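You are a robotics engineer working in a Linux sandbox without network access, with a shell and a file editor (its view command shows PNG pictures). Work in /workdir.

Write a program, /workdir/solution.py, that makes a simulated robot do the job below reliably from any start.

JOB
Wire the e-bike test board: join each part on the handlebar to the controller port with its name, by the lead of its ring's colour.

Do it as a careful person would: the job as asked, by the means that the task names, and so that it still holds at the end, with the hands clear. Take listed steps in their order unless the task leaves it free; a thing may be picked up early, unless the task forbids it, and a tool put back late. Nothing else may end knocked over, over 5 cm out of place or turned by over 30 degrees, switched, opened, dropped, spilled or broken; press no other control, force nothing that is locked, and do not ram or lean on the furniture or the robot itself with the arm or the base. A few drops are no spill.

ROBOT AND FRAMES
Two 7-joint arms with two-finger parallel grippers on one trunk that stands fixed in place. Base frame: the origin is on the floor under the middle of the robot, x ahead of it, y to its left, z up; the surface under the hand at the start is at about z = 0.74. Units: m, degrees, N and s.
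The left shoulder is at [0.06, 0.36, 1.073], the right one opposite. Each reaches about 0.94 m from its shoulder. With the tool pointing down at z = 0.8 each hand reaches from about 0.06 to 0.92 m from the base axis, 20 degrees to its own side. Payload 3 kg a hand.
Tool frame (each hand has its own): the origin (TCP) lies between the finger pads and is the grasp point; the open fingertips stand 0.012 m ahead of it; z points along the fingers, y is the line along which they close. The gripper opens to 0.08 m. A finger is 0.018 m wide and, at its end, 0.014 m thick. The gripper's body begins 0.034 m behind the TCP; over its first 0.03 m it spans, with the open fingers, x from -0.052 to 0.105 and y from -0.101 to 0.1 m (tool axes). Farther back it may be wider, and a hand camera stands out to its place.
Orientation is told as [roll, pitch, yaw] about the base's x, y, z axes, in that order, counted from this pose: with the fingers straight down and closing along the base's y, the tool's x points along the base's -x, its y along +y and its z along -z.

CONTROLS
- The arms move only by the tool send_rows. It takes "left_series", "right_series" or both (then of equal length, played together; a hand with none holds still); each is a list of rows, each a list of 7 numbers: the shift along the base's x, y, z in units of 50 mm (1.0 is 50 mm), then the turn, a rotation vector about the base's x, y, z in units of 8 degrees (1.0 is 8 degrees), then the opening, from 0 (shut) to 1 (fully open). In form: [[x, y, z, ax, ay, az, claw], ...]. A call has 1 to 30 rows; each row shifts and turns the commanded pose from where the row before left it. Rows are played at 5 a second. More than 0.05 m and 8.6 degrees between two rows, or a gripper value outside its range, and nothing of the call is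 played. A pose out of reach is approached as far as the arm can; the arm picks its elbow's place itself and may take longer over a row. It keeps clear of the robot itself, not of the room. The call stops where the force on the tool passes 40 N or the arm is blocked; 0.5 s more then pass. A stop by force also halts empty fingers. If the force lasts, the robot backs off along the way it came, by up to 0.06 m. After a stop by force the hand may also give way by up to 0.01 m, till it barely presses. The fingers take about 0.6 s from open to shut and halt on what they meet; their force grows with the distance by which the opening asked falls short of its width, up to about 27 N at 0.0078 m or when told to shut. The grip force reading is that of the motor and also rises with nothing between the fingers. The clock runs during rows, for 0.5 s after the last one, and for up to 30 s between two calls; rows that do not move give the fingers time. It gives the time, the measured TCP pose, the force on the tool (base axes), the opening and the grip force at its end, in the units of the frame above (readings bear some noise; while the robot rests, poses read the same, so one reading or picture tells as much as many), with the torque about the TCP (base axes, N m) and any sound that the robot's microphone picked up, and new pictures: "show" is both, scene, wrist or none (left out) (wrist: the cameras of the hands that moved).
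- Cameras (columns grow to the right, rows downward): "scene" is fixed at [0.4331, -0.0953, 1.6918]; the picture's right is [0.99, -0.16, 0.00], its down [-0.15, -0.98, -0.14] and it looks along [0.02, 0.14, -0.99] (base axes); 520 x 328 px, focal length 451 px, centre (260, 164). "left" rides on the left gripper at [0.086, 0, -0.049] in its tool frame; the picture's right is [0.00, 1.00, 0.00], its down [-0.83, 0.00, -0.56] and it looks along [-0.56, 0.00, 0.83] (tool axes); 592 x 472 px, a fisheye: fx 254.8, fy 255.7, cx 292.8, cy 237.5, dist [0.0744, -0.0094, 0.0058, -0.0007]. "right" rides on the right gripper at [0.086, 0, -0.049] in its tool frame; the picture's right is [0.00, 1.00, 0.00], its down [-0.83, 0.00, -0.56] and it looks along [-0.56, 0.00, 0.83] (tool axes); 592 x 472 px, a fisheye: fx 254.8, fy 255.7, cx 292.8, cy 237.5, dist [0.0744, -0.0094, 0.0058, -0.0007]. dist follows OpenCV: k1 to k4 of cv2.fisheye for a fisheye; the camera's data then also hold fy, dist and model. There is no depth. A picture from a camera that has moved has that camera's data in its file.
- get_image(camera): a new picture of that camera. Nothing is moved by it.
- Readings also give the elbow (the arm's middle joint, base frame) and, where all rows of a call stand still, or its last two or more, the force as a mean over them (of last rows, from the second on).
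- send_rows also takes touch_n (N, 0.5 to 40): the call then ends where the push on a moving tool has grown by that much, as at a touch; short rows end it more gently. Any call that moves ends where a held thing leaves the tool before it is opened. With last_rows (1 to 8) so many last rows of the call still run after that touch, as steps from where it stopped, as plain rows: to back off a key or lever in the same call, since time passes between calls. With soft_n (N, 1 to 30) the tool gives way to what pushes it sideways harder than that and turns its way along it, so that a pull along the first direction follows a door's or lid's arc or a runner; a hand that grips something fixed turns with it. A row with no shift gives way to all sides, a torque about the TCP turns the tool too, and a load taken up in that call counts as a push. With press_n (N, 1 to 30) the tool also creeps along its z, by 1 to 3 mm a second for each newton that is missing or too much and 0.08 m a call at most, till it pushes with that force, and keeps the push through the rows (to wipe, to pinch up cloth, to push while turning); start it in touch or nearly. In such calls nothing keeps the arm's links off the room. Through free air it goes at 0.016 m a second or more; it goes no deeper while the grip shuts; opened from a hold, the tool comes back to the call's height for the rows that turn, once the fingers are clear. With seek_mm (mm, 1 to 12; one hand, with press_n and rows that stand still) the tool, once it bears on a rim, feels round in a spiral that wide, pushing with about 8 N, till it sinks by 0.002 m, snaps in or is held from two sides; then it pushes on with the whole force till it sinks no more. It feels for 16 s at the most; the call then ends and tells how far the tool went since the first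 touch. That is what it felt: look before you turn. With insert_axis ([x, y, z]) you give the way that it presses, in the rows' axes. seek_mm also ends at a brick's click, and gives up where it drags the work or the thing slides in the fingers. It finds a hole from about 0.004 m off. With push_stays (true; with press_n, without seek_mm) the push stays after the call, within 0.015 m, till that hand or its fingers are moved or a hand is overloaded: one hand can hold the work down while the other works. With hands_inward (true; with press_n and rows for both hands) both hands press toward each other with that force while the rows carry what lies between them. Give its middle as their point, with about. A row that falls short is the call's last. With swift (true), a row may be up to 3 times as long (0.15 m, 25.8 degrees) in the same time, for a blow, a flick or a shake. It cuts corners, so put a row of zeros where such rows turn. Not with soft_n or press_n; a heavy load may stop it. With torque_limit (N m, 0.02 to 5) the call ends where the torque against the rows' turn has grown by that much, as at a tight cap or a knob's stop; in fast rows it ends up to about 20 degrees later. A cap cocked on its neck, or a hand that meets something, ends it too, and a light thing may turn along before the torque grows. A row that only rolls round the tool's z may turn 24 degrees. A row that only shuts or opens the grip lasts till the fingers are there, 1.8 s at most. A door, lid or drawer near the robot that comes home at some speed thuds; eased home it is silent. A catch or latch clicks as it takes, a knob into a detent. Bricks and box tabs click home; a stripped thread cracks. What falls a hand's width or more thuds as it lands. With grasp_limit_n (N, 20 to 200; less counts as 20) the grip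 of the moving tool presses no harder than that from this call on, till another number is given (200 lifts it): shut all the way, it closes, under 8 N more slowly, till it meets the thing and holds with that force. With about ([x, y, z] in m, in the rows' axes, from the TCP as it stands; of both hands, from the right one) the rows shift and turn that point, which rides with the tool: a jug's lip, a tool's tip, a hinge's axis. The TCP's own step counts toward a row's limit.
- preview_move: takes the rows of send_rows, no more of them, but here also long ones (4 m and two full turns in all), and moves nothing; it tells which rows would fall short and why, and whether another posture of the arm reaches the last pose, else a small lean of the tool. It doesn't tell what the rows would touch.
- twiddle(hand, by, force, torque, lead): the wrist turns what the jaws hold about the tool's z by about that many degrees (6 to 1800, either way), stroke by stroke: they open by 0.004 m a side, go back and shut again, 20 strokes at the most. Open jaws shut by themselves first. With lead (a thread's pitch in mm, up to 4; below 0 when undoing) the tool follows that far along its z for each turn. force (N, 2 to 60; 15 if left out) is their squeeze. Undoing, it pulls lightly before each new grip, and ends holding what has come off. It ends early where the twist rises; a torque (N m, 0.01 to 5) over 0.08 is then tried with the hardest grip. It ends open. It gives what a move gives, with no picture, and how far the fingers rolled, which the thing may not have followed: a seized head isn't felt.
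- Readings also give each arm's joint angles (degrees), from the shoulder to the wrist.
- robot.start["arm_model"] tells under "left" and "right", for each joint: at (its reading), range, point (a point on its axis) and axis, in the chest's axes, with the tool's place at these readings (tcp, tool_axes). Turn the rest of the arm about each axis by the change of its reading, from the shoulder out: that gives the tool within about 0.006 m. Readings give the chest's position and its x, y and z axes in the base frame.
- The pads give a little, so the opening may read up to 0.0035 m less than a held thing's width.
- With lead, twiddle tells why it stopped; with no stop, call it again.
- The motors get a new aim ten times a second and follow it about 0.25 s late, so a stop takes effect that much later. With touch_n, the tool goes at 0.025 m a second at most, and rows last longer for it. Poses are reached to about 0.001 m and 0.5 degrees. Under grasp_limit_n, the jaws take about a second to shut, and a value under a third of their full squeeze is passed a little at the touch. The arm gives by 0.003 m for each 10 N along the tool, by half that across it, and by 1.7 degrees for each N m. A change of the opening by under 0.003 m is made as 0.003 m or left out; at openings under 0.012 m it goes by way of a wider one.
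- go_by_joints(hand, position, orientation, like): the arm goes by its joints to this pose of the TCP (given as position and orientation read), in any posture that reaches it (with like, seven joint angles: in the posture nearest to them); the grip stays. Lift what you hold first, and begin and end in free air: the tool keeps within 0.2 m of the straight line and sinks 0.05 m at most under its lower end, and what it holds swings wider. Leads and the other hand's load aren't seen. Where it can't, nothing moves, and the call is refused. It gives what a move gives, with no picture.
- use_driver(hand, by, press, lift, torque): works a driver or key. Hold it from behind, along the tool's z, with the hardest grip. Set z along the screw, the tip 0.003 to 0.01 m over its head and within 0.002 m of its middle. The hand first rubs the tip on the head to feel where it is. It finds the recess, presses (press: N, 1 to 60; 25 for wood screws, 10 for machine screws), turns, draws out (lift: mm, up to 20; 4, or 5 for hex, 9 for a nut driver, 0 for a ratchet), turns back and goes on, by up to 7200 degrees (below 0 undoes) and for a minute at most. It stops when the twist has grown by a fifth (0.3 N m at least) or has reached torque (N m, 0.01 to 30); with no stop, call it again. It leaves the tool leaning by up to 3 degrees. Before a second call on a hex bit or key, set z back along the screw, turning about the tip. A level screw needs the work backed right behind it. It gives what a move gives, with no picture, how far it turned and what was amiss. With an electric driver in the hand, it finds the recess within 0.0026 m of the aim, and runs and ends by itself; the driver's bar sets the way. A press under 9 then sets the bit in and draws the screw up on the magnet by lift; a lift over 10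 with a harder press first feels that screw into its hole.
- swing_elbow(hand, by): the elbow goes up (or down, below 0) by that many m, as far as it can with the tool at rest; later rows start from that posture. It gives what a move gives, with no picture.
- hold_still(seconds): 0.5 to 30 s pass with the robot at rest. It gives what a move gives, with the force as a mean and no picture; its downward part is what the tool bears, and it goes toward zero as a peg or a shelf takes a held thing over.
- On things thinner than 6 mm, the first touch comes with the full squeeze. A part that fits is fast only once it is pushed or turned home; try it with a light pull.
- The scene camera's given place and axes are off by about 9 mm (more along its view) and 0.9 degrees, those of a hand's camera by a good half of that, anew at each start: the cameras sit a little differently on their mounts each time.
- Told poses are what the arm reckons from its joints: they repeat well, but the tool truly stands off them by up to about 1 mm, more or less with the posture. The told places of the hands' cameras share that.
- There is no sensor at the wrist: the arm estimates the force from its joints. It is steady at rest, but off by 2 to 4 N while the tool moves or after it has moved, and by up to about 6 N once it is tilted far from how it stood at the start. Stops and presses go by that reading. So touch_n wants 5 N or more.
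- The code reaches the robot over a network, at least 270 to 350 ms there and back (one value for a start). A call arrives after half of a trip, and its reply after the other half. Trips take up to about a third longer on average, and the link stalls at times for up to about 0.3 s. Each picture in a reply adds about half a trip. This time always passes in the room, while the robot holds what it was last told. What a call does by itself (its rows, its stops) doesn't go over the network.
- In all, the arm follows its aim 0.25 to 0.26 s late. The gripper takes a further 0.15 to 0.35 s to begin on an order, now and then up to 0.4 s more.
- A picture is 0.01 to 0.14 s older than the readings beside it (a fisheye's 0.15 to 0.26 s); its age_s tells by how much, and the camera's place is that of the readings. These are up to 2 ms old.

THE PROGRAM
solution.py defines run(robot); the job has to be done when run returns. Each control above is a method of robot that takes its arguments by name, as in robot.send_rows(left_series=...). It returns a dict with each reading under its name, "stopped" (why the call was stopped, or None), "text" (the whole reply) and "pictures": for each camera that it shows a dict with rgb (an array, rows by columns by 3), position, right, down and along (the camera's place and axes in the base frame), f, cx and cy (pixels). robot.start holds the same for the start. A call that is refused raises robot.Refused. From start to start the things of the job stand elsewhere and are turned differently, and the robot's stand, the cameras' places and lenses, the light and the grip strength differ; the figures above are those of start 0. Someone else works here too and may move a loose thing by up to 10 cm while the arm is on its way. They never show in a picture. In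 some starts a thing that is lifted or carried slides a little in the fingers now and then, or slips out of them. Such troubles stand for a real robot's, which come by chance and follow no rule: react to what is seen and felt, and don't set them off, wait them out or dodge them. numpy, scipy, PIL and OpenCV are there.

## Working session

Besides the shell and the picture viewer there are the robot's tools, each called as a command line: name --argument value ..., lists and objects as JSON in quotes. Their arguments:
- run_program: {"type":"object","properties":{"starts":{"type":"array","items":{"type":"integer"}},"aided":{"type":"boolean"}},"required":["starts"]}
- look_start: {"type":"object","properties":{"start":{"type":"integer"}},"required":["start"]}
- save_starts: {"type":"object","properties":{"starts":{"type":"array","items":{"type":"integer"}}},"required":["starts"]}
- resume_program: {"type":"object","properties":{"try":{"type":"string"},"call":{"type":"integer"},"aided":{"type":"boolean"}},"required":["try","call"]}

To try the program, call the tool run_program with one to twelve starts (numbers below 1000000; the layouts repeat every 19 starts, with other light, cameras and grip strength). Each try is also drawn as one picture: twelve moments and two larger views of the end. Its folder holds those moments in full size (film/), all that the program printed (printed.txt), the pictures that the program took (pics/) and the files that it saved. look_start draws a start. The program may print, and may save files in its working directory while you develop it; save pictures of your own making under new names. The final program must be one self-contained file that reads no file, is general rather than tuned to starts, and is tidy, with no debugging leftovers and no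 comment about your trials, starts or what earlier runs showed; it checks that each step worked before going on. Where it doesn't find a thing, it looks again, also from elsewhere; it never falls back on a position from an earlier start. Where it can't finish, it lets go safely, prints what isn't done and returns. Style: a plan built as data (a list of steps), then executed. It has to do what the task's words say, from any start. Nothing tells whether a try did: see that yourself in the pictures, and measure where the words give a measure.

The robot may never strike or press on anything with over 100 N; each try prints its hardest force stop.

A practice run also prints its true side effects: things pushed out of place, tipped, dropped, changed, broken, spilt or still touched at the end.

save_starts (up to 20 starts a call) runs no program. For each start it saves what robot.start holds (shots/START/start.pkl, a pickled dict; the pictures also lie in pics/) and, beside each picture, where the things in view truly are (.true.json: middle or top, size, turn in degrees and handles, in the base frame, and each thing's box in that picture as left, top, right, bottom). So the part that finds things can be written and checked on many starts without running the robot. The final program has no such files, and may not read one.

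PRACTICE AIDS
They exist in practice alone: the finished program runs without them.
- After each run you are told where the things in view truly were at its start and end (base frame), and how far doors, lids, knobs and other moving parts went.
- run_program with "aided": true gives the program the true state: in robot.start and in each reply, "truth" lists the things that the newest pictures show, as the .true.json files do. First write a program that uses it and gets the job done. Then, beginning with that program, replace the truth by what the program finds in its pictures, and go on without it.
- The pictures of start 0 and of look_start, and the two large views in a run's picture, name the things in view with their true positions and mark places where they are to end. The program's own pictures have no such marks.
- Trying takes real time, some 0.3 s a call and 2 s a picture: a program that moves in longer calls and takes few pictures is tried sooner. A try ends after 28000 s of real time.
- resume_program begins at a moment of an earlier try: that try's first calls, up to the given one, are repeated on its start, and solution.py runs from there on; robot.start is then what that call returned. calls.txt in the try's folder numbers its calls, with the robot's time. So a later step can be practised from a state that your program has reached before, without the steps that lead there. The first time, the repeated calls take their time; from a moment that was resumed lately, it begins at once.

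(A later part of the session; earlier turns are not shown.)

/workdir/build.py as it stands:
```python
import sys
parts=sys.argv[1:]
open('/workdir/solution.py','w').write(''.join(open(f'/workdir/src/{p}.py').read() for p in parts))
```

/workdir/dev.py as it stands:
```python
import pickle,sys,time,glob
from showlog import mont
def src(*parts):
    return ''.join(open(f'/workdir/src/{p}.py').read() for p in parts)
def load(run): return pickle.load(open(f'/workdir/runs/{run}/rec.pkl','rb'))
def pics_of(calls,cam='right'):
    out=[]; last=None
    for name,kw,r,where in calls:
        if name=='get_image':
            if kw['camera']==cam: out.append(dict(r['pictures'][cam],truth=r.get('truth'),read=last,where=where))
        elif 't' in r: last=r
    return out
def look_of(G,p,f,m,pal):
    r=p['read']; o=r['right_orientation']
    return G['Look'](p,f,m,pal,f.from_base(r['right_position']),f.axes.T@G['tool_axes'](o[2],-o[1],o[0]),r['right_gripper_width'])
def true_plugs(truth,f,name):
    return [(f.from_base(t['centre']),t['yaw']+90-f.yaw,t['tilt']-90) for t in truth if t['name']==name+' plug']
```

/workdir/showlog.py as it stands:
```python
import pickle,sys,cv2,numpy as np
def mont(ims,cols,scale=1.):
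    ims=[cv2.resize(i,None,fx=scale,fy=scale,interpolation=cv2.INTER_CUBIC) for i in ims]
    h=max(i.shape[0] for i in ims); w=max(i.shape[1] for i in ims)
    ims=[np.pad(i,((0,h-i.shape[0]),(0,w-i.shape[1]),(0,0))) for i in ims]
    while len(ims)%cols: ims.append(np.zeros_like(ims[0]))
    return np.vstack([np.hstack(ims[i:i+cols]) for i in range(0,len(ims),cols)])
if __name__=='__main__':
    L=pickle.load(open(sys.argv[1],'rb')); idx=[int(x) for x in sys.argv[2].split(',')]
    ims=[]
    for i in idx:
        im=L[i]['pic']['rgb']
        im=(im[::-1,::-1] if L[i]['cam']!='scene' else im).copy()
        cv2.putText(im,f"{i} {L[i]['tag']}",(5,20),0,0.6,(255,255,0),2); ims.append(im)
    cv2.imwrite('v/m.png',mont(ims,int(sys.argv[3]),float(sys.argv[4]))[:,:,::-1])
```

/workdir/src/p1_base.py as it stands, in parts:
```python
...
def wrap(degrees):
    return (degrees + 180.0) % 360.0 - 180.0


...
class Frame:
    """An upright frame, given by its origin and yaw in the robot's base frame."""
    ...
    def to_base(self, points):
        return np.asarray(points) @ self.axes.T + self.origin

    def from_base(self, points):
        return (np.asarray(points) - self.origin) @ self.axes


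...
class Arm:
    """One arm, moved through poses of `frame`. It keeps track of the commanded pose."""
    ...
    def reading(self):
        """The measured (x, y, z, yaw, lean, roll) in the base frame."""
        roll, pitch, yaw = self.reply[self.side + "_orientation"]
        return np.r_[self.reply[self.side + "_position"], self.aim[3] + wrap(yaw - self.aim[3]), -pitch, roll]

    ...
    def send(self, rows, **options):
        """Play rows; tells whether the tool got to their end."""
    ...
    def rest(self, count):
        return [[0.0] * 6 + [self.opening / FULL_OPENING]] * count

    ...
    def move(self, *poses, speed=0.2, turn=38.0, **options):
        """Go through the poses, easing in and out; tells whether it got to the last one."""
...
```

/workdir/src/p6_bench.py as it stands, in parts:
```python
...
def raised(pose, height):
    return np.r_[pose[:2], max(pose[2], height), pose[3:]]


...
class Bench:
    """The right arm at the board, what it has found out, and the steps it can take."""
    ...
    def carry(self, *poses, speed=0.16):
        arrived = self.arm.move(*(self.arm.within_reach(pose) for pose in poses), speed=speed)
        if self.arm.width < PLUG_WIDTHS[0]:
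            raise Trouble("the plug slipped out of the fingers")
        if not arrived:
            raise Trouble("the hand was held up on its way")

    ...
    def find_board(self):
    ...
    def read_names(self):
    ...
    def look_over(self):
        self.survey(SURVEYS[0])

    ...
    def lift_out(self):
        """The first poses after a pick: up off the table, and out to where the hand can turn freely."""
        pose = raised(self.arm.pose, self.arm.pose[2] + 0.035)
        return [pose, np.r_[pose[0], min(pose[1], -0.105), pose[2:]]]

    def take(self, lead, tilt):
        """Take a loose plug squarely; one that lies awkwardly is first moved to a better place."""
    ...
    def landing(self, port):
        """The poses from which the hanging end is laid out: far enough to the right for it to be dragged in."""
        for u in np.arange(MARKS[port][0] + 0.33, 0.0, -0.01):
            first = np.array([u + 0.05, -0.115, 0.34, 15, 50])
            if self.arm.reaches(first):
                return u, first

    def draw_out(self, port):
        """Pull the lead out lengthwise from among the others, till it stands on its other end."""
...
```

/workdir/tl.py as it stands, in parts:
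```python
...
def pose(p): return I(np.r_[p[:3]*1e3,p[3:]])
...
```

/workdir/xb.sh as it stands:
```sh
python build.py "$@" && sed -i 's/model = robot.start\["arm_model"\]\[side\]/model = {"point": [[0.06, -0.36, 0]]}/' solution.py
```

```bash
cd /workdir && for s in 3 4 10; do echo == $s; python tl.py 011_start$s | grep -v 'hold\|SNAP\|column\|take' | sed 's/ [5-9][*?][-0-9./]*//g' | cut -c1-150 | awk '!/hover sq/'; done; cat > src/x_lay.py <<'EOF'


def note(*a): pass
def run(robot):
    b = Bench(robot); arm = b.arm; arm.opening = 0.0
    f = arm.frame = Frame((0.5717, 0.0563, 0.74), -45)
    def show():
        truth = robot.get_image(camera='scene')['truth']
        ps = [(f.from_base(t['centre']), wrap(t['yaw'] + 135), t['tilt'] - 90) for t in truth if t['name'] == 'green plug']
        ps = [p for p in ps if np.linalg.norm(p[0] - arm.pose[:3]) > 0.03]
        return ' '.join('%d,%d,%d h%d p%d' % (*(p[0] * 1e3), p[1], p[2]) for p in ps)
    def go(*poses, speed=0.12):
        arm.move(*poses, speed=speed); print('%d,%d,%d h%d l%d' % (*(arm.pose[:3] * 1e3), *arm.pose[3:]), '->', show())
    u, end = b.landing(4)
    *_, out = start = b.lift_out()
    go(*start, (max(out[0] + 0.02, u - 0.06), (out[1] - 0.115) / 2, 0.14, 0, 30), end, speed=0.16)
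    go(raised(end, 0.38), speed=0.03); print(show()); print(show())
    go((u + 0.035, -0.085, 0.38, 50, 50), (u, -0.07, 0.38, 90, 50), speed=0.05); print(show()); print(show())
    for p in (u - 0.02, -0.06, 0.345, 100, 50), (u - 0.12, -0.05, 0.315, 120, 45), (u - 0.24, -0.05, 0.225, 128, 30), (0.08, -0.05, 0.155, 115, 20), (0.08, -0.054, 0.15, 90, 20), (0.08, -0.044, 0.05, 90, 20): go(p)
EOF
sh xb.sh p1_base p2_board p3_read p4_leads p5_grasp p6_bench x_lay
```

```text
== 3
  #17 sv 22222  
  #39 sv 22022  found true (81,-261,-132,-112,-86)
  #46 sv 22022  found true (81,-261,-132,-112,-86)
  #53 sv 22022  found true (81,-261,-132,-112,-86)
  #61 sv 22022  found true (81,-261,-132,-112,-86)
    #64 t156 unplug (80,-50,48,90,20,0) F(3,-2,-2) w11.8  ['heard: pop']
  #76 seek 4 end-want (-0.3,-3.9,3.6) NO 18s
  #81 seek 4 end-want (-0.5,-2.8,3.0) NO 6s
  #95 sv 22022  found true (81,-260,-132,-114,-86)
  #102 sv 22022  found true (81,-260,-132,-114,-86)
  #109 sv 22022  found true (81,-260,-132,-114,-86)
  #117 sv 22022  found true (81,-260,-132,-114,-86)
  #139 sv 02022  found true (100,-258,-88,-79,-79)
  #146 sv 02022  found true (100,-258,-88,-79,-79)
  #153 sv 02022  found true (100,-258,-88,-79,-79)
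  #161 sv 02022  found true (100,-258,-88,-79,-79)
    #164 t400 unplug (-39,-49,48,90,20,-0) F(-0,-0,-2) w12.0  ['heard: pop']
  #185 sv 12022  found (217,-127,6,21,0)0.91 true (216,-128,7,22,0)
  #204 sv 02022  found (-209,-123,6,178,0)0.90 (145,-128,6,-0,0)0.86 true (-212,-123,7,179,0) (144,-129,7,-1,0)
  #226 sv 02012  found (252,-128,6,20,0)0.90 true (251,-129,7,21,0)
    #241 t587 unplug (80,-49,48,90,20,0) F(0,-1,-0) w12.0  ['heard: pop']
  #262 sv 02102  found (337,-175,6,-1,0)0.90 true (336,-176,7,-0,0)
  #281 sv 02002  found (-158,-27,6,178,0)0.89 (196,-38,6,-2,0)0.86 true (-160,-28,7,178,0) (196,-39,7,-2,0)
  #283 hover pinch (199,-39,15,-22,-20) o27 c1.9 fit (196,-40,6,-2,0)0.94 true (196,-39,7,-2,0)
  #296 sv 02001  found (301,-109,18,-9,1)0.88 (-47,-41,6,171,0)0.93 true (-49,-42,6,170,0) (300,-110,19,-10,0)
  #318 sv 01002  found (167,-127,6,20,0)0.90 true (166,-128,7,21,0)
  #337 sv 00002 found (321,-112,6,-3,0)0.84 (-24,-36,6,159,0)0.79 true (-26,-37,7,160,0) (321,-112,7,-5,0)
  #359 sv 00001 found (241,-134,6,37,0)0.90 true (239,-136,7,39,0)
  #378 sv 00000  found true
== 4
  #17 sv 22222  
  #39 sv 22122  found (342,-148,6,8,0)0.90 true (344,-147,7,8,0)
  #49 seek 7 end-want (2.2,-3.9,-0.2) NO 18s
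  #63 sv 22022  found (-157,-147,6,-180,0)0.89 (198,-146,6,-1,0)0.91 true (-156,-146,7,-180,0) (199,-145,7,-1,0)
  #85 sv 12022  found (232,-142,6,5,0)0.91 true (234,-141,7,3,-4)
  #87 hover pinch (236,-144,15,53,15) o42 c2.8 fit (232,-141,6,2,-1)0.93 true (234,-141,7,3,-4)
  #100 sv 12022  found (221,-96,6,14,0)0.88 true (222,-95,6,14,0)
  #119 sv 02022  found (-196,-118,6,180,0)0.87 (158,-115,6,2,0)0.88 true (-196,-116,7,-180,0) (160,-114,7,1,0)
  #141 sv 02012 found (251,-166,10,10,-2)0.90 true (252,-165,11,11,0)
  #160 sv 02002 found (267,-213,6,-61,0)0.91 (-14,-86,6,-162,0)0.82 true (-13,-85,7,-161,0) (268,-213,6,-63,0)
  #162 hover pinch (265,-212,15,-41,15) o27 c1.5 fit (268,-212,6,-62,-1)0.92 true (268,-213,6,-63,0)
  #175 sv 02002  found (320,-110,6,-14,0)0.92 (-26,-86,6,-161,0)0.88 true (-25,-85,7,-160,0) (321,-109,6,-15,0)
  #197 sv 00002  found true (-26,-258,-125,-99,-86)
  #204 sv 00002 found true (-26,-258,-125,-99,-86)
  #211 sv 00002  found true (-26,-258,-125,-99,-86)
  #219 sv 00002  found true (-26,-258,-125,-99,-86)
    #222 t536 unplug (-81,-50,47,90,20,-0) F(0,-0,0) w12.0  ['heard: pop']
  #243 sv 01002 found (162,-122,6,21,0)0.93 true (163,-121,7,23,0)
  #262 sv 00002 found (319,-27,6,36,0)0.90 (-4,-87,6,155,0)0.81 true (-4,-86,7,157,0) (319,-26,7,37,0)
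  #275 seek 3 end-want (0.6,-4.0,1.6) NO 9s
  #280 seek 3 end-want (1.8,-4.0,1.5) NO 10s
  #294 sv 00001 found (233,-142,6,39,0)0.90 true (235,-140,7,40,0)
  #313 sv 00000 found true
== 10
  #17 sv 22222  
  #19 hover pinch (-189,-46,16,22,28) o27 c6.9 fit (-184,-45,6,-177,1)0.70 true (-187,-45,6,-177,0)
  #32 sv 22212  found (-214,-131,6,180,-6)0.77 (119,-31,6,26,0)0.78 true (-214,-132,8,177,-6) (120,-31,7,25,0)
  #34 hover pinch (114,-37,16,74,28) o42 c3.0 fit (119,-31,6,27,0)0.95 true (120,-31,7,25,0)
  #47 sv 22222  found (-50,-143,6,-171,0)0.83 (302,-111,6,3,0)0.72 true (-51,-143,7,-171,-1) (302,-111,7,2,0)
  #69 sv 21222  found (167,-121,6,19,0)0.86 true (168,-121,7,18,0)
  #71 hover pinch (172,-119,18,19,0) o18 c13.9 fit (168,-121,6,18,-0)0.94 true (168,-121,7,18,0)
  #80 sv 21222  found (167,-121,6,19,0)0.83 true (168,-121,7,18,0)
  #82 hover pinch (172,-119,18,19,0) o18 c13.4 fit (168,-121,6,18,-0)0.94 true (168,-121,7,18,0)
  #91 sv 21222  found (167,-121,6,18,0)0.83 true (168,-121,7,18,0)
  #113 sv 21212  found (271,-147,6,3,0)0.83 true (271,-147,7,3,0)
  #132 sv 21202  found (492,-131,6,-17,0)0.82 (153,-154,6,-151,6)0.81 true (152,-155,7,-151,0) (491,-132,7,-19,0)
  #134 hover pinch (483,-130,16,3,28) o26 c2.0 fit (492,-132,6,-18,-1)0.92 true (491,-132,7,-19,0)
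  #147 sv 21202  found (364,-107,6,-1,0)0.70 (17,-162,6,-171,0)0.78 true (16,-162,7,-171,0) (364,-108,7,-1,0)
  #169 sv 11202  found (206,-126,6,19,0)0.82 true (206,-126,7,19,0)
  #171 hover pinch (211,-124,18,-1,0) o26 c12.4 fit (206,-127,6,19,-0)0.93 true (206,-126,7,19,0)
  #184 sv 11202  found (190,-162,6,17,0)0.85 true (189,-163,6,18,0)
  #186 hover pinch (192,-162,15,17,15) o18 c11.7 fit (190,-163,6,18,-0)0.92 true (189,-163,6,18,0)
  #195 sv 11202  found (190,-163,6,15,0)0.85 true (190,-164,7,16,0)
  #197 hover pinch (191,-161,16,-20,28) o35 c2.5 fit (190,-164,6,15,-1)0.94 true (190,-164,7,16,0)
  #210 sv 11202  found (208,-112,6,15,0)0.81 true (208,-113,6,15,0)
  #229 sv 01202 found (-206,-180,6,-178,0)0.85 (148,-188,6,-6,0)0.83 true (-207,-180,7,-178,0) (148,-188,7,-6,0)
  #251 sv 01102 found (301,-146,6,25,0)0.85 true (301,-146,7,26,0)
  #270 sv 01002 found (175,-87,6,29,0)0.86 true (175,-88,7,30,0)
  #272 hover pinch (180,-85,13,9,0) o26 c12.0 fit (176,-88,6,29,-0)0.93 true (175,-88,7,30,0)
  #285 sv 01002 found (163,-138,6,19,0)0.85 true (164,-139,6,20,0)
  #287 hover pinch (164,-137,16,-1,28) o26 c2.4 fit (164,-138,6,19,-1)0.92 true (164,-139,6,20,0)
  #300 sv 01002 found (184,-85,6,22,0)0.85 true (183,-85,6,22,0)
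  #319 sv 00002 found (-218,-101,6,-178,0)0.76 (136,-120,6,-3,0)0.67 true (-219,-102,7,-177,0) (137,-121,7,-4,0)
  #341 sv 00001 found (302,-191,6,-11,0)0.77 true (302,-191,7,-12,0)
  #360 sv 00000 found true
```

resume_program --try "011_start0" --call 21 --aided true

```text
start 0: the program ran to its end; ended at 82 s after 22 calls; force stops 0; side effects: eb green lead b is still touched; picture: runs/012_start0/film.png
truly, at the start (base frame, m): orange lead middle [0.502, -0.077, 0.743]; orange plug middle [0.378, 0.05, 0.746], turned 44.0 degrees; orange plug middle [0.626, -0.204, 0.746], turned -136.0 degrees; yellow lead middle [0.543, 0.039, 0.743]; yellow plug middle [0.42, 0.168, 0.746], turned 43.0 degrees; yellow plug middle [0.665, -0.09, 0.746], turned -137.0 degrees; green lead middle [0.43, -0.043, 0.743]; green plug middle [0.314, 0.092, 0.746], turned 40.0 degrees; green plug middle [0.545, -0.178, 0.746], turned -140.0 degrees; blue lead middle [0.475, -0.013, 0.743]; blue plug middle [0.349, 0.113, 0.746], turned 45.0 degrees; blue plug middle [0.601, -0.138, 0.746], turned -135.0 degrees; red lead middle [0.545, -0.037, 0.743]; red plug middle [0.416, 0.086, 0.746], turned 47.0 degrees; red plug middle [0.674, -0.159, 0.746], turned -133.0 degrees
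truly, at the end (base frame, m): orange lead middle [0.503, -0.077, 0.743]; orange plug middle [0.378, 0.05, 0.747], turned 44.0 degrees; orange plug middle [0.627, -0.204, 0.747], turned -136.0 degrees; yellow lead middle [0.543, 0.039, 0.743]; yellow plug middle [0.42, 0.168, 0.746], turned 43.0 degrees; yellow plug middle [0.665, -0.09, 0.746], turned -137.0 degrees; green lead middle [0.587, -0.159, 0.752]; green plug middle [0.706, -0.269, 0.747], turned -121.0 degrees; green plug middle [0.601, -0.028, 0.782], turned -45.0 degrees; blue lead middle [0.475, -0.013, 0.743]; blue plug middle [0.349, 0.113, 0.746], turned 45.0 degrees; blue plug middle [0.601, -0.138, 0.746], turned -135.0 degrees; red lead middle [0.545, -0.037, 0.743]; red plug middle [0.416, 0.086, 0.746], turned 47.0 degrees; red plug middle [0.674, -0.159, 0.746], turned -133.0 degrees
459,-115,340 h15 l50 -> 359,-138,22 h-169 p-68
459,-115,380 h14 l50 -> 418,-119,39 h-168 p-87
429,-130,39 h-167 p-85
375,-129,44 h-168 p-84
410,-70,380 h90 l49 -> 386,-128,41 h-95 p-87
411,-115,39 h-93 p-87
425,-122,40 h-92 p-86
390,-60,344 h100 l50 -> 420,-120,21 h-90 p-61
289,-49,314 h119 l45 -> 408,-112,14 h-54 p-33
169,-49,224 h128 l30 -> 421,-109,11 h-13 p-24
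80,-49,155 h115 l20 -> 366,-127,11 h-9 p-24
80,-54,150 h89 l20 -> 324,-137,7 h8 p0
79,-43,49 h89 l20 -> 324,-135,7 h14 p0
```

```bash
cd /workdir && cat > src/x_lay.py <<'EOF'


def note(*a): pass
V = [[(-0.11, -0.06, 0.34, 120, 45), (-0.22, -0.065, 0.27, 140, 30), (-0.31, -0.065, 0.18, 140, 20), (-0.33, -0.055, 0.15, 115, 20)],
     [(-0.10, -0.03, 0.335, 95, 45), (-0.20, -0.02, 0.265, 95, 30), (-0.27, -0.02, 0.2, 95, 20), (-0.31, -0.04, 0.15, 90, 20)],
     [(-0.12, -0.06, 0.345, 125, 40), (-0.24, -0.08, 0.27, 160, 20), (-0.33, -0.085, 0.16, 160, 20), (-0.33, -0.06, 0.15, 120, 20)]]
def run(robot):
    b = Bench(robot); arm = b.arm
    b.find_board(); b.read_names(); b.look_over(); b.take(2, 20); f = arm.frame
    def show():
        truth = robot.get_image(camera='scene')['truth']
        ps = [(f.from_base(t['centre']), wrap(t['yaw'] + 135), t['tilt'] - 90) for t in truth if t['name'] == 'green plug']
        ps = [p for p in ps if np.linalg.norm(p[0] - arm.pose[:3]) > 0.03]
        return ' '.join('%d,%d,%d h%d' % (*(p[0] * 1e3), p[1]) for p in ps)
    b.draw_out(4); u, end = b.landing(4); print('T', round(u, 2))
    for gap in (0.29, 0.33, 0.41):
        out = []
        for v in V:
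            up = u - gap
            b.carry(raised(end, 0.372), speed=0.03)
            b.carry((u + 0.035, -0.085, 0.366, 50, 50), (u, -0.07, 0.358, 90, 50), speed=0.04)
            b.carry(*[(u + p[0], *p[1:]) for p in v[:-1]], (min(u + v[-1][0], up), *v[-1][1:]), speed=0.11)
            b.carry((up, -0.054, 0.15, 90, 20), (up, -0.044, 0.06, 90, 20))
            out.append(show())
            b.carry((up, -0.05, 0.2, 90, 20), (up + 0.06, -0.05, 0.40, 70, 50), (up + 0.1, -0.1, 0.345, 15, 50), end)
        print('port', round(up, 2), ' | '.join(out))
EOF
python build.py p1_base p2_board p3_read p4_leads p5_grasp p6_bench x_lay
```

```text
(no output)
```

run_program --starts '[0,1,3,14]' --aided true

```text
start 0: the program crashed; ended at 132 s after 46 calls; force stops 0; side effects: eb green lead b is still touched; picture: runs/013_start0/film.png
truly, at the start (base frame, m): orange lead middle [0.502, -0.077, 0.743]; orange plug middle [0.378, 0.05, 0.746], turned 44.0 degrees; orange plug middle [0.626, -0.204, 0.746], turned -136.0 degrees; yellow lead middle [0.543, 0.039, 0.743]; yellow plug middle [0.42, 0.168, 0.746], turned 43.0 degrees; yellow plug middle [0.665, -0.09, 0.746], turned -137.0 degrees; green lead middle [0.43, -0.043, 0.743]; green plug middle [0.314, 0.092, 0.746], turned 40.0 degrees; green plug middle [0.545, -0.178, 0.746], turned -140.0 degrees; blue lead middle [0.475, -0.013, 0.743]; blue plug middle [0.349, 0.113, 0.746], turned 45.0 degrees; blue plug middle [0.601, -0.138, 0.746], turned -135.0 degrees; red lead middle [0.545, -0.037, 0.743]; red plug middle [0.416, 0.086, 0.746], turned 47.0 degrees; red plug middle [0.674, -0.159, 0.746], turned -133.0 degrees
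truly, at the end (base frame, m): orange lead middle [0.503, -0.077, 0.743]; orange plug middle [0.378, 0.05, 0.747], turned 44.0 degrees; orange plug middle [0.628, -0.203, 0.747], turned -135.0 degrees; yellow lead middle [0.543, 0.039, 0.743]; yellow plug middle [0.42, 0.168, 0.746], turned 43.0 degrees; yellow plug middle [0.665, -0.09, 0.746], turned -137.0 degrees; green lead middle [0.758, -0.31, 0.92]; green plug middle [0.708, -0.261, 0.76], turned 52.0 degrees; green plug middle [0.826, -0.355, 1.071], turned -121.0 degrees; blue lead middle [0.475, -0.013, 0.743]; blue plug middle [0.35, 0.113, 0.747], turned 45.0 degrees; blue plug middle [0.601, -0.138, 0.746], turned -135.0 degrees; red lead middle [0.545, -0.036, 0.743]; red plug middle [0.416, 0.086, 0.747], turned 46.0 degrees; red plug middle [0.674, -0.159, 0.747], turned -135.0 degrees; thirteen-tooth cog middle [1.047, -0.276, 0.761], turned -45.0 degrees
T 0.41
port 0.12 356,-117,7 h22 | 345,-116,7 h28 | 364,-121,7 h18
Traceback (most recent call last):
  File "solution.py", line 1206, in run
    b.carry((up, -0.05, 0.2, 90, 20), (up + 0.06, -0.05, 0.40, 70, 50), (up + 0.1, -0.1, 0.345, 15, 50), end)
    ~~~~~~~^^^^^^^^^^^^^^^^^^^^^^^^^^^^^^^^^^^^^^^^^^^^^^^^^^^^^^^^^^^^^^^^^^^^^^^^^^^^^^^^^^^^^^^^^^^^^^^^^^
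  File "solution.py", line 834, in carry
    raise Trouble("the hand was held up on its way")
<run_path>.Trouble: the hand was held up on its way

start 1: the program crashed; ended at 164 s after 56 calls; force stops 0; side effects: eb green lead b is still touched; picture: runs/013_start1/film.png
truly, at the start (base frame, m): orange lead middle [0.447, -0.027, 0.743]; orange plug middle [0.321, 0.098, 0.746], turned 45.0 degrees; orange plug middle [0.573, -0.153, 0.746], turned -135.0 degrees; yellow lead middle [0.494, 0.065, 0.743]; yellow plug middle [0.368, 0.19, 0.746], turned 45.0 degrees; yellow plug middle [0.62, -0.06, 0.746], turned -135.0 degrees; green lead middle [0.477, -0.109, 0.743]; green plug middle [0.345, 0.01, 0.746], turned 48.0 degrees; green plug middle [0.608, -0.229, 0.746], turned -132.0 degrees; blue lead middle [0.44, 0.023, 0.743]; blue plug middle [0.314, 0.148, 0.746], turned 45.0 degrees; blue plug middle [0.566, -0.103, 0.746], turned -135.0 degrees; red lead middle [0.507, 0.0, 0.743]; red plug middle [0.38, 0.125, 0.746], turned 45.0 degrees; red plug middle [0.633, -0.124, 0.746], turned -135.0 degrees
truly, at the end (base frame, m): orange lead middle [0.446, -0.027, 0.743]; orange plug middle [0.321, 0.099, 0.747], turned 45.0 degrees; orange plug middle [0.572, -0.153, 0.747], turned -134.0 degrees; yellow lead middle [0.494, 0.065, 0.743]; yellow plug middle [0.368, 0.19, 0.746], turned 45.0 degrees; yellow plug middle [0.62, -0.06, 0.746], turned -135.0 degrees; green lead middle [0.555, -0.125, 0.753]; green plug middle [0.674, -0.237, 0.747], turned -122.0 degrees; green plug middle [0.564, 0.008, 0.786], turned -45.0 degrees; blue lead middle [0.441, 0.023, 0.743]; blue plug middle [0.314, 0.148, 0.747], turned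 45.0 degrees; blue plug middle [0.572, -0.097, 0.747], turned -132.0 degrees; red lead middle [0.507, 0.001, 0.743]; red plug middle [0.38, 0.125, 0.747], turned 45.0 degrees; red plug middle [0.633, -0.124, 0.747], turned -136.0 degrees
T 0.41
port 0.12 354,-123,7 h19 | 348,-115,7 h24 | 360,-123,7 h17
Traceback (most recent call last):
  File "solution.py", line 1204, in run
    b.carry((up, -0.054, 0.15, 90, 20), (up, -0.044, 0.06, 90, 20))
    ~~~~~~~^^^^^^^^^^^^^^^^^^^^^^^^^^^^^^^^^^^^^^^^^^^^^^^^^^^^^^^^
  File "solution.py", line 834, in carry
    raise Trouble("the hand was held up on its way")
<run_path>.Trouble: the hand was held up on its way

start 3: the program crashed; ended at 171 s after 58 calls; force stops 0; side effects: eb green lead b is still touched; picture: runs/013_start3/film.png
truly, at the start (base frame, m): orange lead middle [0.577, -0.081, 0.743]; orange plug middle [0.448, 0.042, 0.746], turned 46.0 degrees; orange plug middle [0.705, -0.204, 0.746], turned -134.0 degrees; yellow lead middle [0.633, 0.019, 0.743]; yellow plug middle [0.511, 0.149, 0.746], turned 43.0 degrees; yellow plug middle [0.755, -0.11, 0.746], turned -137.0 degrees; green lead middle [0.509, -0.049, 0.743]; green plug middle [0.381, 0.074, 0.746], turned 46.0 degrees; green plug middle [0.637, -0.172, 0.746], turned -134.0 degrees; blue lead middle [0.53, -0.009, 0.743]; blue plug middle [0.406, 0.119, 0.746], turned 44.0 degrees; blue plug middle [0.654, -0.137, 0.746], turned -136.0 degrees; red lead middle [0.68, -0.077, 0.743]; red plug middle [0.586, 0.074, 0.747], turned 34.0 degrees; red plug middle [0.776, -0.228, 0.746], turned -146.0 degrees
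truly, at the end (base frame, m): orange lead middle [0.585, -0.071, 0.743]; orange plug middle [0.448, 0.043, 0.747], turned 52.0 degrees; orange plug middle [0.71, -0.196, 0.747], turned -140.0 degrees; yellow lead middle [0.633, 0.019, 0.743]; yellow plug middle [0.511, 0.149, 0.747], turned 43.0 degrees; yellow plug middle [0.755, -0.11, 0.747], turned -137.0 degrees; green lead middle [0.826, -0.31, 0.919]; green plug middle [0.776, -0.256, 0.76], turned 61.0 degrees; green plug middle [0.894, -0.357, 1.069], turned -116.0 degrees; blue lead middle [0.533, -0.006, 0.743]; blue plug middle [0.407, 0.118, 0.747], turned 44.0 degrees; blue plug middle [0.667, -0.124, 0.747], turned -130.0 degrees; red lead middle [0.68, -0.077, 0.743]; red plug middle [0.586, 0.074, 0.747], turned 34.0 degrees; red plug middle [0.775, -0.228, 0.747], turned -146.0 degrees; thirteen-tooth cog middle [1.117, -0.276, 0.761], turned -45.0 degrees
T 0.41
port 0.12 392,-156,6 h2 | 401,-148,6 h0 | 390,-145,6 h8
Traceback (most recent call last):
  File "solution.py", line 1206, in run
    b.carry((up, -0.05, 0.2, 90, 20), (up + 0.06, -0.05, 0.40, 70, 50), (up + 0.1, -0.1, 0.345, 15, 50), end)
    ~~~~~~~^^^^^^^^^^^^^^^^^^^^^^^^^^^^^^^^^^^^^^^^^^^^^^^^^^^^^^^^^^^^^^^^^^^^^^^^^^^^^^^^^^^^^^^^^^^^^^^^^^
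  File "solution.py", line 834, in carry
    raise Trouble("the hand was held up on its way")
<run_path>.Trouble: the hand was held up on its way

start 14: the program crashed; ended at 158 s after 54 calls; force stops 0; side effects: eb green lead b is still touched; picture: runs/013_start14/film.png
truly, at the start (base frame, m): orange lead middle [0.53, -0.117, 0.743]; orange plug middle [0.4, 0.005, 0.746], turned 47.0 degrees; orange plug middle [0.659, -0.239, 0.746], turned -133.0 degrees; yellow lead middle [0.537, 0.019, 0.743]; yellow plug middle [0.413, 0.147, 0.746], turned 44.0 degrees; yellow plug middle [0.66, -0.109, 0.746], turned -136.0 degrees; green lead middle [0.415, -0.047, 0.743]; green plug middle [0.291, 0.08, 0.746], turned 44.0 degrees; green plug middle [0.539, -0.175, 0.746], turned -136.0 degrees; blue lead middle [0.475, -0.013, 0.743]; blue plug middle [0.349, 0.113, 0.746], turned 45.0 degrees; blue plug middle [0.601, -0.138, 0.746], turned -135.0 degrees; red lead middle [0.543, -0.049, 0.743]; red plug middle [0.422, 0.081, 0.746], turned 43.0 degrees; red plug middle [0.664, -0.179, 0.746], turned -137.0 degrees
truly, at the end (base frame, m): orange lead middle [0.531, -0.118, 0.743]; orange plug middle [0.402, 0.004, 0.747], turned 47.0 degrees; orange plug middle [0.661, -0.239, 0.747], turned -132.0 degrees; yellow lead middle [0.537, 0.019, 0.743]; yellow plug middle [0.413, 0.147, 0.746], turned 44.0 degrees; yellow plug middle [0.66, -0.109, 0.746], turned -136.0 degrees; green lead middle [0.773, -0.331, 0.932]; green plug middle [0.757, -0.32, 0.762], turned 111.0 degrees; green plug middle [0.822, -0.278, 1.087], turned -48.0 degrees; blue lead middle [0.476, -0.012, 0.743]; blue plug middle [0.349, 0.113, 0.747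], turned 45.0 degrees; blue plug middle [0.607, -0.132, 0.746], turned -131.0 degrees; red lead middle [0.543, -0.049, 0.743]; red plug middle [0.422, 0.081, 0.747], turned 43.0 degrees; red plug middle [0.664, -0.179, 0.747], turned -138.0 degrees; thirteen-tooth cog middle [1.047, -0.276, 0.761], turned -45.0 degrees
T 0.41
port 0.12 353,-124,6 h9 | 348,-120,6 h13 | 360,-126,6 h8
Traceback (most recent call last):
  File "solution.py", line 1202, in run
    b.carry((u + 0.035, -0.085, 0.366, 50, 50), (u, -0.07, 0.358, 90, 50), speed=0.04)
    ~~~~~~~^^^^^^^^^^^^^^^^^^^^^^^^^^^^^^^^^^^^^^^^^^^^^^^^^^^^^^^^^^^^^^^^^^^^^^^^^^^
  File "solution.py", line 834, in carry
    raise Trouble("the hand was held up on its way")
<run_path>.Trouble: the hand was held up on its way
```

```bash
cd /workdir && tail -3 runs/013_start14/calls.txt runs/013_start1/calls.txt && cat > src/x_dbg.py <<'EOF'


def run(robot):
    arm = Arm(robot, 'right'); arm.opening = 0.0
    f = arm.frame = Frame((0.5717, 0.0563, 0.74), -45); u = 0.41
    def say(): print(np.round(arm.pose, 3), np.round(arm.reading()[5], 1), arm.reply['right_joint angles'], [l for l in arm.reply['text'].split('\n') if not l.startswith(('left', 'right_', 'chest'))])
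    say()
    print(arm.move((u + 0.035, -0.085, 0.366, 50, 50), (u, -0.07, 0.358, 90, 50), speed=0.04)); say()
    arm.send(arm.rest(2)); say()
EOF
sh xb.sh p1_base x_dbg; python - <<'EOF'
from dev import *
for r in ('011_start0','011_start3'):
    st,calls,notes=load(r)
    for i,(n,kw,rep,w) in enumerate(calls):
        if n=='send_rows' and ('lay_tail' in w) and i<210: print(i,rep['right_joint angles'],end=';')
    print()
EOF
```

```text
22 [21.7, 21.4, -22.7, 98.7, -45.5, 24.3, 69.6];23 [-52.2, 42.2, 67.6, 98.1, -6.0, 25.0, -45.4];24 [-19.2, 33.3, 48.1, 121.5, -24.0, 22.6, -28.0];68 [-137.9, -26.8, 133.6, 100.9, -25.1, 18.9, 57.3];69 [-129.2, -39.3, 113.2, 92.6, 90.6, 62.5, -88.7];70 [-91.6, -45.2, 115.4, 115.9, 76.7, 51.7, -89.3];109 [-93.9, -72.4, 85.1, 111.9, 67.3, 38.3, 6.1];110 [-100.3, -33.4, 98.1, 110.7, 91.2, 54.2, -89.0];111 [-73.9, -47.2, 110.9, 120.6, 80.7, 49.4, -80.8];155 [-93.1, -63.6, 89.1, 113.1, 56.7, 31.1, 10.6];156 [-110.4, -18.0, 116.0, 111.3, 79.3, 40.1, -88.2];157 [-86.7, -31.8, 127.8, 122.0, 65.7, 34.6, -75.6];196 [-100.1, -61.1, 92.5, 108.6, 56.3, 29.4, 8.9];197 [-122.2, -21.2, 123.1, 105.7, 78.5, 44.4, -88.3];198 [-96.4, -29.3, 133.8, 121.2, 61.3, 33.4, -77.1];
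22 [5.2, 33.7, -3.4, 78.3, -46.7, 32.2, 65.6];23 [-40.3, 55.7, 65.4, 75.8, -20.2, 34.4, -39.4];24 [-20.6, 46.3, 51.4, 105.4, -34.8, 33.3, -25.8];68 [-16.9, 37.3, 28.7, 75.8, -68.4, 42.1, 72.7];69 [-43.6, 66.1, 78.0, 73.6, -41.3, 39.8, -29.6];70 [-29.9, 58.7, 64.9, 103.3, -55.6, 42.3, -14.9];122 [-9.9, 21.6, 24.3, 96.0, -67.3, 41.3, 84.3];123 [-50.5, 52.6, 76.0, 98.3, -39.1, 24.9, -17.6];124 [-19.2, 49.0, 59.3, 111.0, -51.5, 33.5, -4.5];168 [-24.4, 25.6, 42.7, 95.5, -75.3, 47.0, 86.3];169 [-51.7, 58.8, 80.5, 97.0, -50.2, 28.8, -11.8];170 [-23.5, 55.8, 65.6, 110.0, -61.3, 39.1, 0.3];209 [-18.9, 27.8, 33.8, 90.2, -72.0, 43.9, 82.0];tail: option used in invalid context -- 3
Traceback (most recent call last):
  File "/workdir/build.py", line 3, in <module>
    open('/workdir/solution.py','w').write(''.join(open(f'/workdir/src/{p}.py').read() for p in parts))
                                           ~~~~~~~^^^^^^^^^^^^^^^^^^^^^^^^^^^^^^^^^^^^^^^^^^^^^^^^^^^^
  File "/workdir/build.py", line 3, in <genexpr>
    open('/workdir/solution.py','w').write(''.join(open(f'/workdir/src/{p}.py').read() for p in parts))
                                                   ~~~~^^^^^^^^^^^^^^^^^^^^^^^^
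FileNotFoundError: [Errno 2] No such file or directory: '/workdir/src/x_dbg.py'
```

resume_program --try "013_start14" --call 53

```text
start 14: the program crashed; ended at 155 s after 0 calls; force stops 0; side effects: eb green lead b is still touched; picture: runs/014_start14/film.png
truly, at the start (base frame, m): orange lead middle [0.53, -0.117, 0.743]; orange plug middle [0.4, 0.005, 0.746], turned 47.0 degrees; orange plug middle [0.659, -0.239, 0.746], turned -133.0 degrees; yellow lead middle [0.537, 0.019, 0.743]; yellow plug middle [0.413, 0.147, 0.746], turned 44.0 degrees; yellow plug middle [0.66, -0.109, 0.746], turned -136.0 degrees; green lead middle [0.415, -0.047, 0.743]; green plug middle [0.291, 0.08, 0.746], turned 44.0 degrees; green plug middle [0.539, -0.175, 0.746], turned -136.0 degrees; blue lead middle [0.475, -0.013, 0.743]; blue plug middle [0.349, 0.113, 0.746], turned 45.0 degrees; blue plug middle [0.601, -0.138, 0.746], turned -135.0 degrees; red lead middle [0.543, -0.049, 0.743]; red plug middle [0.422, 0.081, 0.746], turned 43.0 degrees; red plug middle [0.664, -0.179, 0.746], turned -137.0 degrees
truly, at the end (base frame, m): orange lead middle [0.531, -0.118, 0.743]; orange plug middle [0.402, 0.004, 0.747], turned 47.0 degrees; orange plug middle [0.661, -0.239, 0.747], turned -132.0 degrees; yellow lead middle [0.537, 0.019, 0.743]; yellow plug middle [0.413, 0.147, 0.746], turned 44.0 degrees; yellow plug middle [0.66, -0.109, 0.746], turned -136.0 degrees; green lead middle [0.779, -0.328, 0.94]; green plug middle [0.761, -0.313, 0.764], turned 54.0 degrees; green plug middle [0.828, -0.359, 1.101], turned -122.0 degrees; blue lead middle [0.476, -0.012, 0.743]; blue plug middle [0.349, 0.113, 0.747], turned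 45.0 degrees; blue plug middle [0.607, -0.132, 0.746], turned -131.0 degrees; red lead middle [0.543, -0.049, 0.743]; red plug middle [0.422, 0.081, 0.747], turned 43.0 degrees; red plug middle [0.664, -0.179, 0.747], turned -138.0 degrees; thirteen-tooth cog middle [1.047, -0.276, 0.761], turned -45.0 degrees
Traceback (most recent call last):
KeyError: 'run'
```

```bash
cd /workdir && cat > src/x_dbg.py <<'EOF'


def run(robot):
    arm = Arm(robot, 'right'); arm.opening = 0.0
    f = arm.frame = Frame((0.5717, 0.0563, 0.74), -45); u = 0.41
    def say(): print(np.round(arm.pose, 3), np.round(arm.reading()[5], 1), arm.reply['right_joint angles'], arm.reply['right_elbow'], [l for l in arm.reply['text'].split('\n') if not l.startswith(('left', 'right_', 'chest'))])
    say()
    print(arm.move((u + 0.035, -0.085, 0.366, 50, 50), (u, -0.07, 0.358, 90, 50), speed=0.04)); say()
    arm.send(arm.rest(2)); say()
    r = robot.go_by_joints(hand='right', position=f.to_base((0.27, -0.05, 0.4)).tolist(), orientation=[0, 18, 45], like=[0, 30, 20, 100, -10, 60, -10]); arm.reply = r; say()
EOF
sh xb.sh p1_base x_dbg; python - <<'EOF'
from dev import *
import numpy as np
for r in ('011_start0','011_start3','011_start4','011_start10'):
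    st,calls,notes=load(r)
    J=np.array([c[2]['right_joint angles']+c[2]['right_elbow'] for c in calls if 't' in c[2]]); print(r,J.min(0).round(2).tolist(),J.max(0).round(2).tolist())
    print([(i,[round(x) for x in c[2]['right_joint angles']]) for i,c in enumerate(calls) if 't' in c[2] and 'survey' in c[3] and abs(c[2]['right_orientation'][1])<1][:14:3])
    print({l[:150] for c in calls for l in c[2]['text'].split('\n') if not l.startswith(('left','right_','chest','t:','stopped','the right tool went','right joints allow','heard')) and c[0]!='get_image'})
EOF
```

```text
011_start0 [-144.2, -83.4, -35.6, 62.4, -52.5, -9.1, -158.3, -0.03, -0.5, 1.08] [85.7, 49.1, 143.7, 142.3, 97.7, 99.9, 118.5, 0.35, -0.04, 1.39]
[(13, [-23, 13, 50, 130, -15, 43, -8]), (57, [-11, 12, 38, 130, -11, 42, -11]), (122, [-77, -48, 98, 126, 56, 62, -56]), (168, [-81, -33, 105, 127, 42, 52, -48]), (214, [-129, -44, 122, 94, 40, 65, -63])]
set()
011_start3 [-52.2, 0.1, -22.6, 51.6, -88.2, -1.4, -39.4, 0.14, -0.53, 1.09] [65.5, 77.3, 82.2, 130.7, 2.1, 101.5, 117.4, 0.38, -0.16, 1.39]
[(13, [-5, 21, 30, 115, -14, 48, -13]), (57, [-20, 26, 46, 115, -25, 50, -5]), (113, [-32, 35, 61, 114, -38, 55, 3]), (157, [-30, 32, 58, 114, -35, 53, 1]), (222, [-35, 39, 65, 113, -43, 56, 6])]
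set()
011_start4 [-147.0, -80.0, -21.9, 50.7, -70.6, -1.9, -82.8, 0.09, -0.5, 1.08] [65.5, 59.5, 158.1, 131.7, 94.2, 97.5, 119.0, 0.37, -0.06, 1.4]
[(13, [-10, 21, 35, 116, -17, 47, -9]), (81, [-25, 29, 52, 115, -29, 51, -2]), (137, [-26, 29, 53, 115, -30, 51, -1]), (193, [-10, 22, 35, 116, -17, 47, -10]), (239, [-99, -36, 118, 114, 40, 55, -47])]
set()
011_start10 [-45.8, -13.8, -81.1, 52.9, -65.2, -5.5, -79.2, 0.05, -0.5, 1.08] [111.7, 75.4, 72.2, 132.1, 63.6, 96.3, 118.9, 0.38, -0.08, 1.4]
[(13, [-3, 21, 28, 116, -13, 46, -12]), (65, [55, 22, -33, 115, 16, 48, -32]), (84, [57, 35, -44, 101, 28, 57, 27]), (128, [8, 19, 16, 116, -8, 46, -16]), (177, [9, 22, 7, 108, -4, 50, 53])]
set()
```

resume_program --try "013_start14" --call 53

```text
start 14: the program crashed; ended at 159 s after 3 calls; force stops 0; side effects: eb green lead b is still touched; picture: runs/015_start14/film.png
truly, at the start (base frame, m): orange lead middle [0.53, -0.117, 0.743]; orange plug middle [0.4, 0.005, 0.746], turned 47.0 degrees; orange plug middle [0.659, -0.239, 0.746], turned -133.0 degrees; yellow lead middle [0.537, 0.019, 0.743]; yellow plug middle [0.413, 0.147, 0.746], turned 44.0 degrees; yellow plug middle [0.66, -0.109, 0.746], turned -136.0 degrees; green lead middle [0.415, -0.047, 0.743]; green plug middle [0.291, 0.08, 0.746], turned 44.0 degrees; green plug middle [0.539, -0.175, 0.746], turned -136.0 degrees; blue lead middle [0.475, -0.013, 0.743]; blue plug middle [0.349, 0.113, 0.746], turned 45.0 degrees; blue plug middle [0.601, -0.138, 0.746], turned -135.0 degrees; red lead middle [0.543, -0.049, 0.743]; red plug middle [0.422, 0.081, 0.746], turned 43.0 degrees; red plug middle [0.664, -0.179, 0.746], turned -137.0 degrees
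truly, at the end (base frame, m): orange lead middle [0.531, -0.118, 0.743]; orange plug middle [0.402, 0.004, 0.747], turned 47.0 degrees; orange plug middle [0.661, -0.239, 0.747], turned -132.0 degrees; yellow lead middle [0.537, 0.019, 0.743]; yellow plug middle [0.413, 0.147, 0.746], turned 44.0 degrees; yellow plug middle [0.66, -0.109, 0.746], turned -136.0 degrees; green lead middle [0.771, -0.326, 0.935]; green plug middle [0.757, -0.318, 0.762], turned 110.0 degrees; green plug middle [0.82, -0.275, 1.09], turned -48.0 degrees; blue lead middle [0.476, -0.012, 0.743]; blue plug middle [0.349, 0.113, 0.747], turned 45.0 degrees; blue plug middle [0.607, -0.132, 0.746], turned -131.0 degrees; red lead middle [0.543, -0.049, 0.743]; red plug middle [0.422, 0.081, 0.747], turned 43.0 degrees; red plug middle [0.664, -0.179, 0.747], turned -138.0 degrees; thirteen-tooth cog middle [1.047, -0.276, 0.761], turned -45.0 degrees
[ 0.463 -0.115  0.369 15.4   49.9  ] 0.0 [-49.1, 40.5, 68.6, 95.8, -92.7, 53.9, 83.7] [0.267, -0.4818, 1.294] ['t: 154.5', "right joints allow a turn about the tool's z of: [30.0, -290.0]"]
True
[ 4.10e-01 -7.00e-02  3.58e-01  9.00e+01  5.02e+01] 0.1 [-59.1, 75.3, 90.0, 95.3, -64.3, 39.4, -14.3] [0.2881, -0.58, 1.153] ['t: 157.7', "right joints allow a turn about the tool's z of: [190.0, -190.0]"]
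[ 4.10e-01 -7.00e-02  3.58e-01  8.99e+01  5.02e+01] 0.1 [-59.1, 75.3, 90.0, 95.3, -64.4, 39.4, -14.3] [0.2881, -0.58, 1.153] ['t: 159.0', "right joints allow a turn about the tool's z of: [190.0, -190.0]"]
Traceback (most recent call last):
  File "solution.py", line 224, in run
    r = robot.go_by_joints(hand='right', position=f.to_base((0.27, -0.05, 0.4)).tolist(), orientation=[0, 18, 45], like=[0, 30, 20, 100, -10, 60, -10]); arm.reply = r; say()
Refused: it found no way there; nothing moved
```

```bash
cd /workdir && cat > src/x_dbg.py <<'EOF'


def run(robot):
    arm = Arm(robot, 'right')
    f = arm.frame = Frame((0.5717, 0.0563, 0.74), -45); u = 0.41
    def say(): print(np.round(arm.pose, 3), np.round(arm.reading()[5], 1), arm.reply['right_joint angles'], arm.reply['right_elbow'], [l[:200] for l in arm.reply['text'].split('\n') if not l.startswith(('left', 'right_', 'chest', 'right joints'))])
    say()
    arm.move((0.1, -0.15, 0.28, 90, 0)); say()
    arm.reply = robot.swing_elbow(hand='right', by=0.3); say()
    for like in ([20, 10, 0, 120, 0, 48, -20], [60, 30, -60, 120, 20, 48, -20], [20, 10, 0, 120, 0, 48, -20]):
        try:
            arm.reply = robot.go_by_joints(hand='right', position=f.to_base((0.1, -0.15, 0.28)).tolist(), orientation=[0, 0, 45], like=like); say()
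        except robot.Refused as e: print(e)
    arm.aim = arm.reading()
    arm.move((0.1, -0.15, 0.19, 90, 0)); say()
EOF
sh xb.sh p1_base x_dbg
```

```text
(no output)
```

resume_program --try "011_start0" --call 82

```text
start 0: the program ran to its end; ended at 215 s after 6 calls; force stops 0; side effects: none; picture: runs/016_start0/film.png
truly, at the start (base frame, m): orange lead middle [0.502, -0.077, 0.743]; orange plug middle [0.378, 0.05, 0.746], turned 44.0 degrees; orange plug middle [0.626, -0.204, 0.746], turned -136.0 degrees; yellow lead middle [0.543, 0.039, 0.743]; yellow plug middle [0.42, 0.168, 0.746], turned 43.0 degrees; yellow plug middle [0.665, -0.09, 0.746], turned -137.0 degrees; green lead middle [0.43, -0.043, 0.743]; green plug middle [0.314, 0.092, 0.746], turned 40.0 degrees; green plug middle [0.545, -0.178, 0.746], turned -140.0 degrees; blue lead middle [0.475, -0.013, 0.743]; blue plug middle [0.349, 0.113, 0.746], turned 45.0 degrees; blue plug middle [0.601, -0.138, 0.746], turned -135.0 degrees; red lead middle [0.545, -0.037, 0.743]; red plug middle [0.416, 0.086, 0.746], turned 47.0 degrees; red plug middle [0.674, -0.159, 0.746], turned -133.0 degrees
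truly, at the end (base frame, m): orange lead middle [0.502, -0.077, 0.743]; orange plug middle [0.378, 0.051, 0.747], turned 44.0 degrees; orange plug middle [0.627, -0.204, 0.747], turned -136.0 degrees; yellow lead middle [0.543, 0.039, 0.743]; yellow plug middle [0.42, 0.168, 0.746], turned 43.0 degrees; yellow plug middle [0.665, -0.09, 0.746], turned -137.0 degrees; green lead middle [0.604, -0.157, 0.752]; green plug middle [0.705, -0.291, 0.747], turned -127.0 degrees; green plug middle [0.619, -0.01, 0.78], turned -45.0 degrees; blue lead middle [0.475, -0.013, 0.743]; blue plug middle [0.349, 0.113, 0.746], turned 45.0 degrees; blue plug middle [0.601, -0.138, 0.746], turned -135.0 degrees; red lead middle [0.545, -0.037, 0.743]; red plug middle [0.416, 0.086, 0.746], turned 47.0 degrees; red plug middle [0.674, -0.159, 0.746], turned -133.0 degrees
[ 0.101 -0.149  0.19  90.3   -0.   ] 0.0 [-77.3, -44.5, 99.2, 125.8, 53.5, 59.5, -54.2] [0.089, -0.117, 1.2891] ['t: 199.9']
[ 0.1  -0.15  0.28 89.8   0.1 ] -0.1 [-69.8, -42.1, 86.2, 122.4, 45.8, 68.8, -50.0] [0.065, -0.1368, 1.3109] ['t: 201.7']
[ 0.1  -0.15  0.28 89.7  -0.  ] -0.1 [-70.4, -7.2, 95.9, 125.5, 8.7, 54.0, -24.3] [0.1211, -0.2871, 1.385] ['t: 203.6', 'right hand out of reach, approached as far as the arm can: row 1']
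[ 0.1   -0.149  0.28  90.1    0.1  ] -0.2 [5.7, 0.9, 21.1, 125.5, -0.6, 53.5, -18.0] [0.138, -0.322, 1.3881] ['t: 207.3']
[ 0.1  -0.15  0.28 90.1  -0.2 ] 0.2 [63.6, 1.2, -37.1, 125.4, 1.0, 53.9, -19.1] [0.1368, -0.317, 1.3881] ['t: 210.5']
[ 0.1  -0.15  0.28 90.1  -0.2 ] 0.2 [63.6, 1.2, -37.0, 125.3, 1.0, 53.9, -19.1] [0.1368, -0.317, 1.3881] ['t: 212.7']
[ 0.101 -0.15   0.19  90.1    0.1  ] -0.2 [61.0, 10.8, -34.4, 130.0, 8.9, 41.3, -24.7] [0.162, -0.2721, 1.3711] ['t: 214.6']
```

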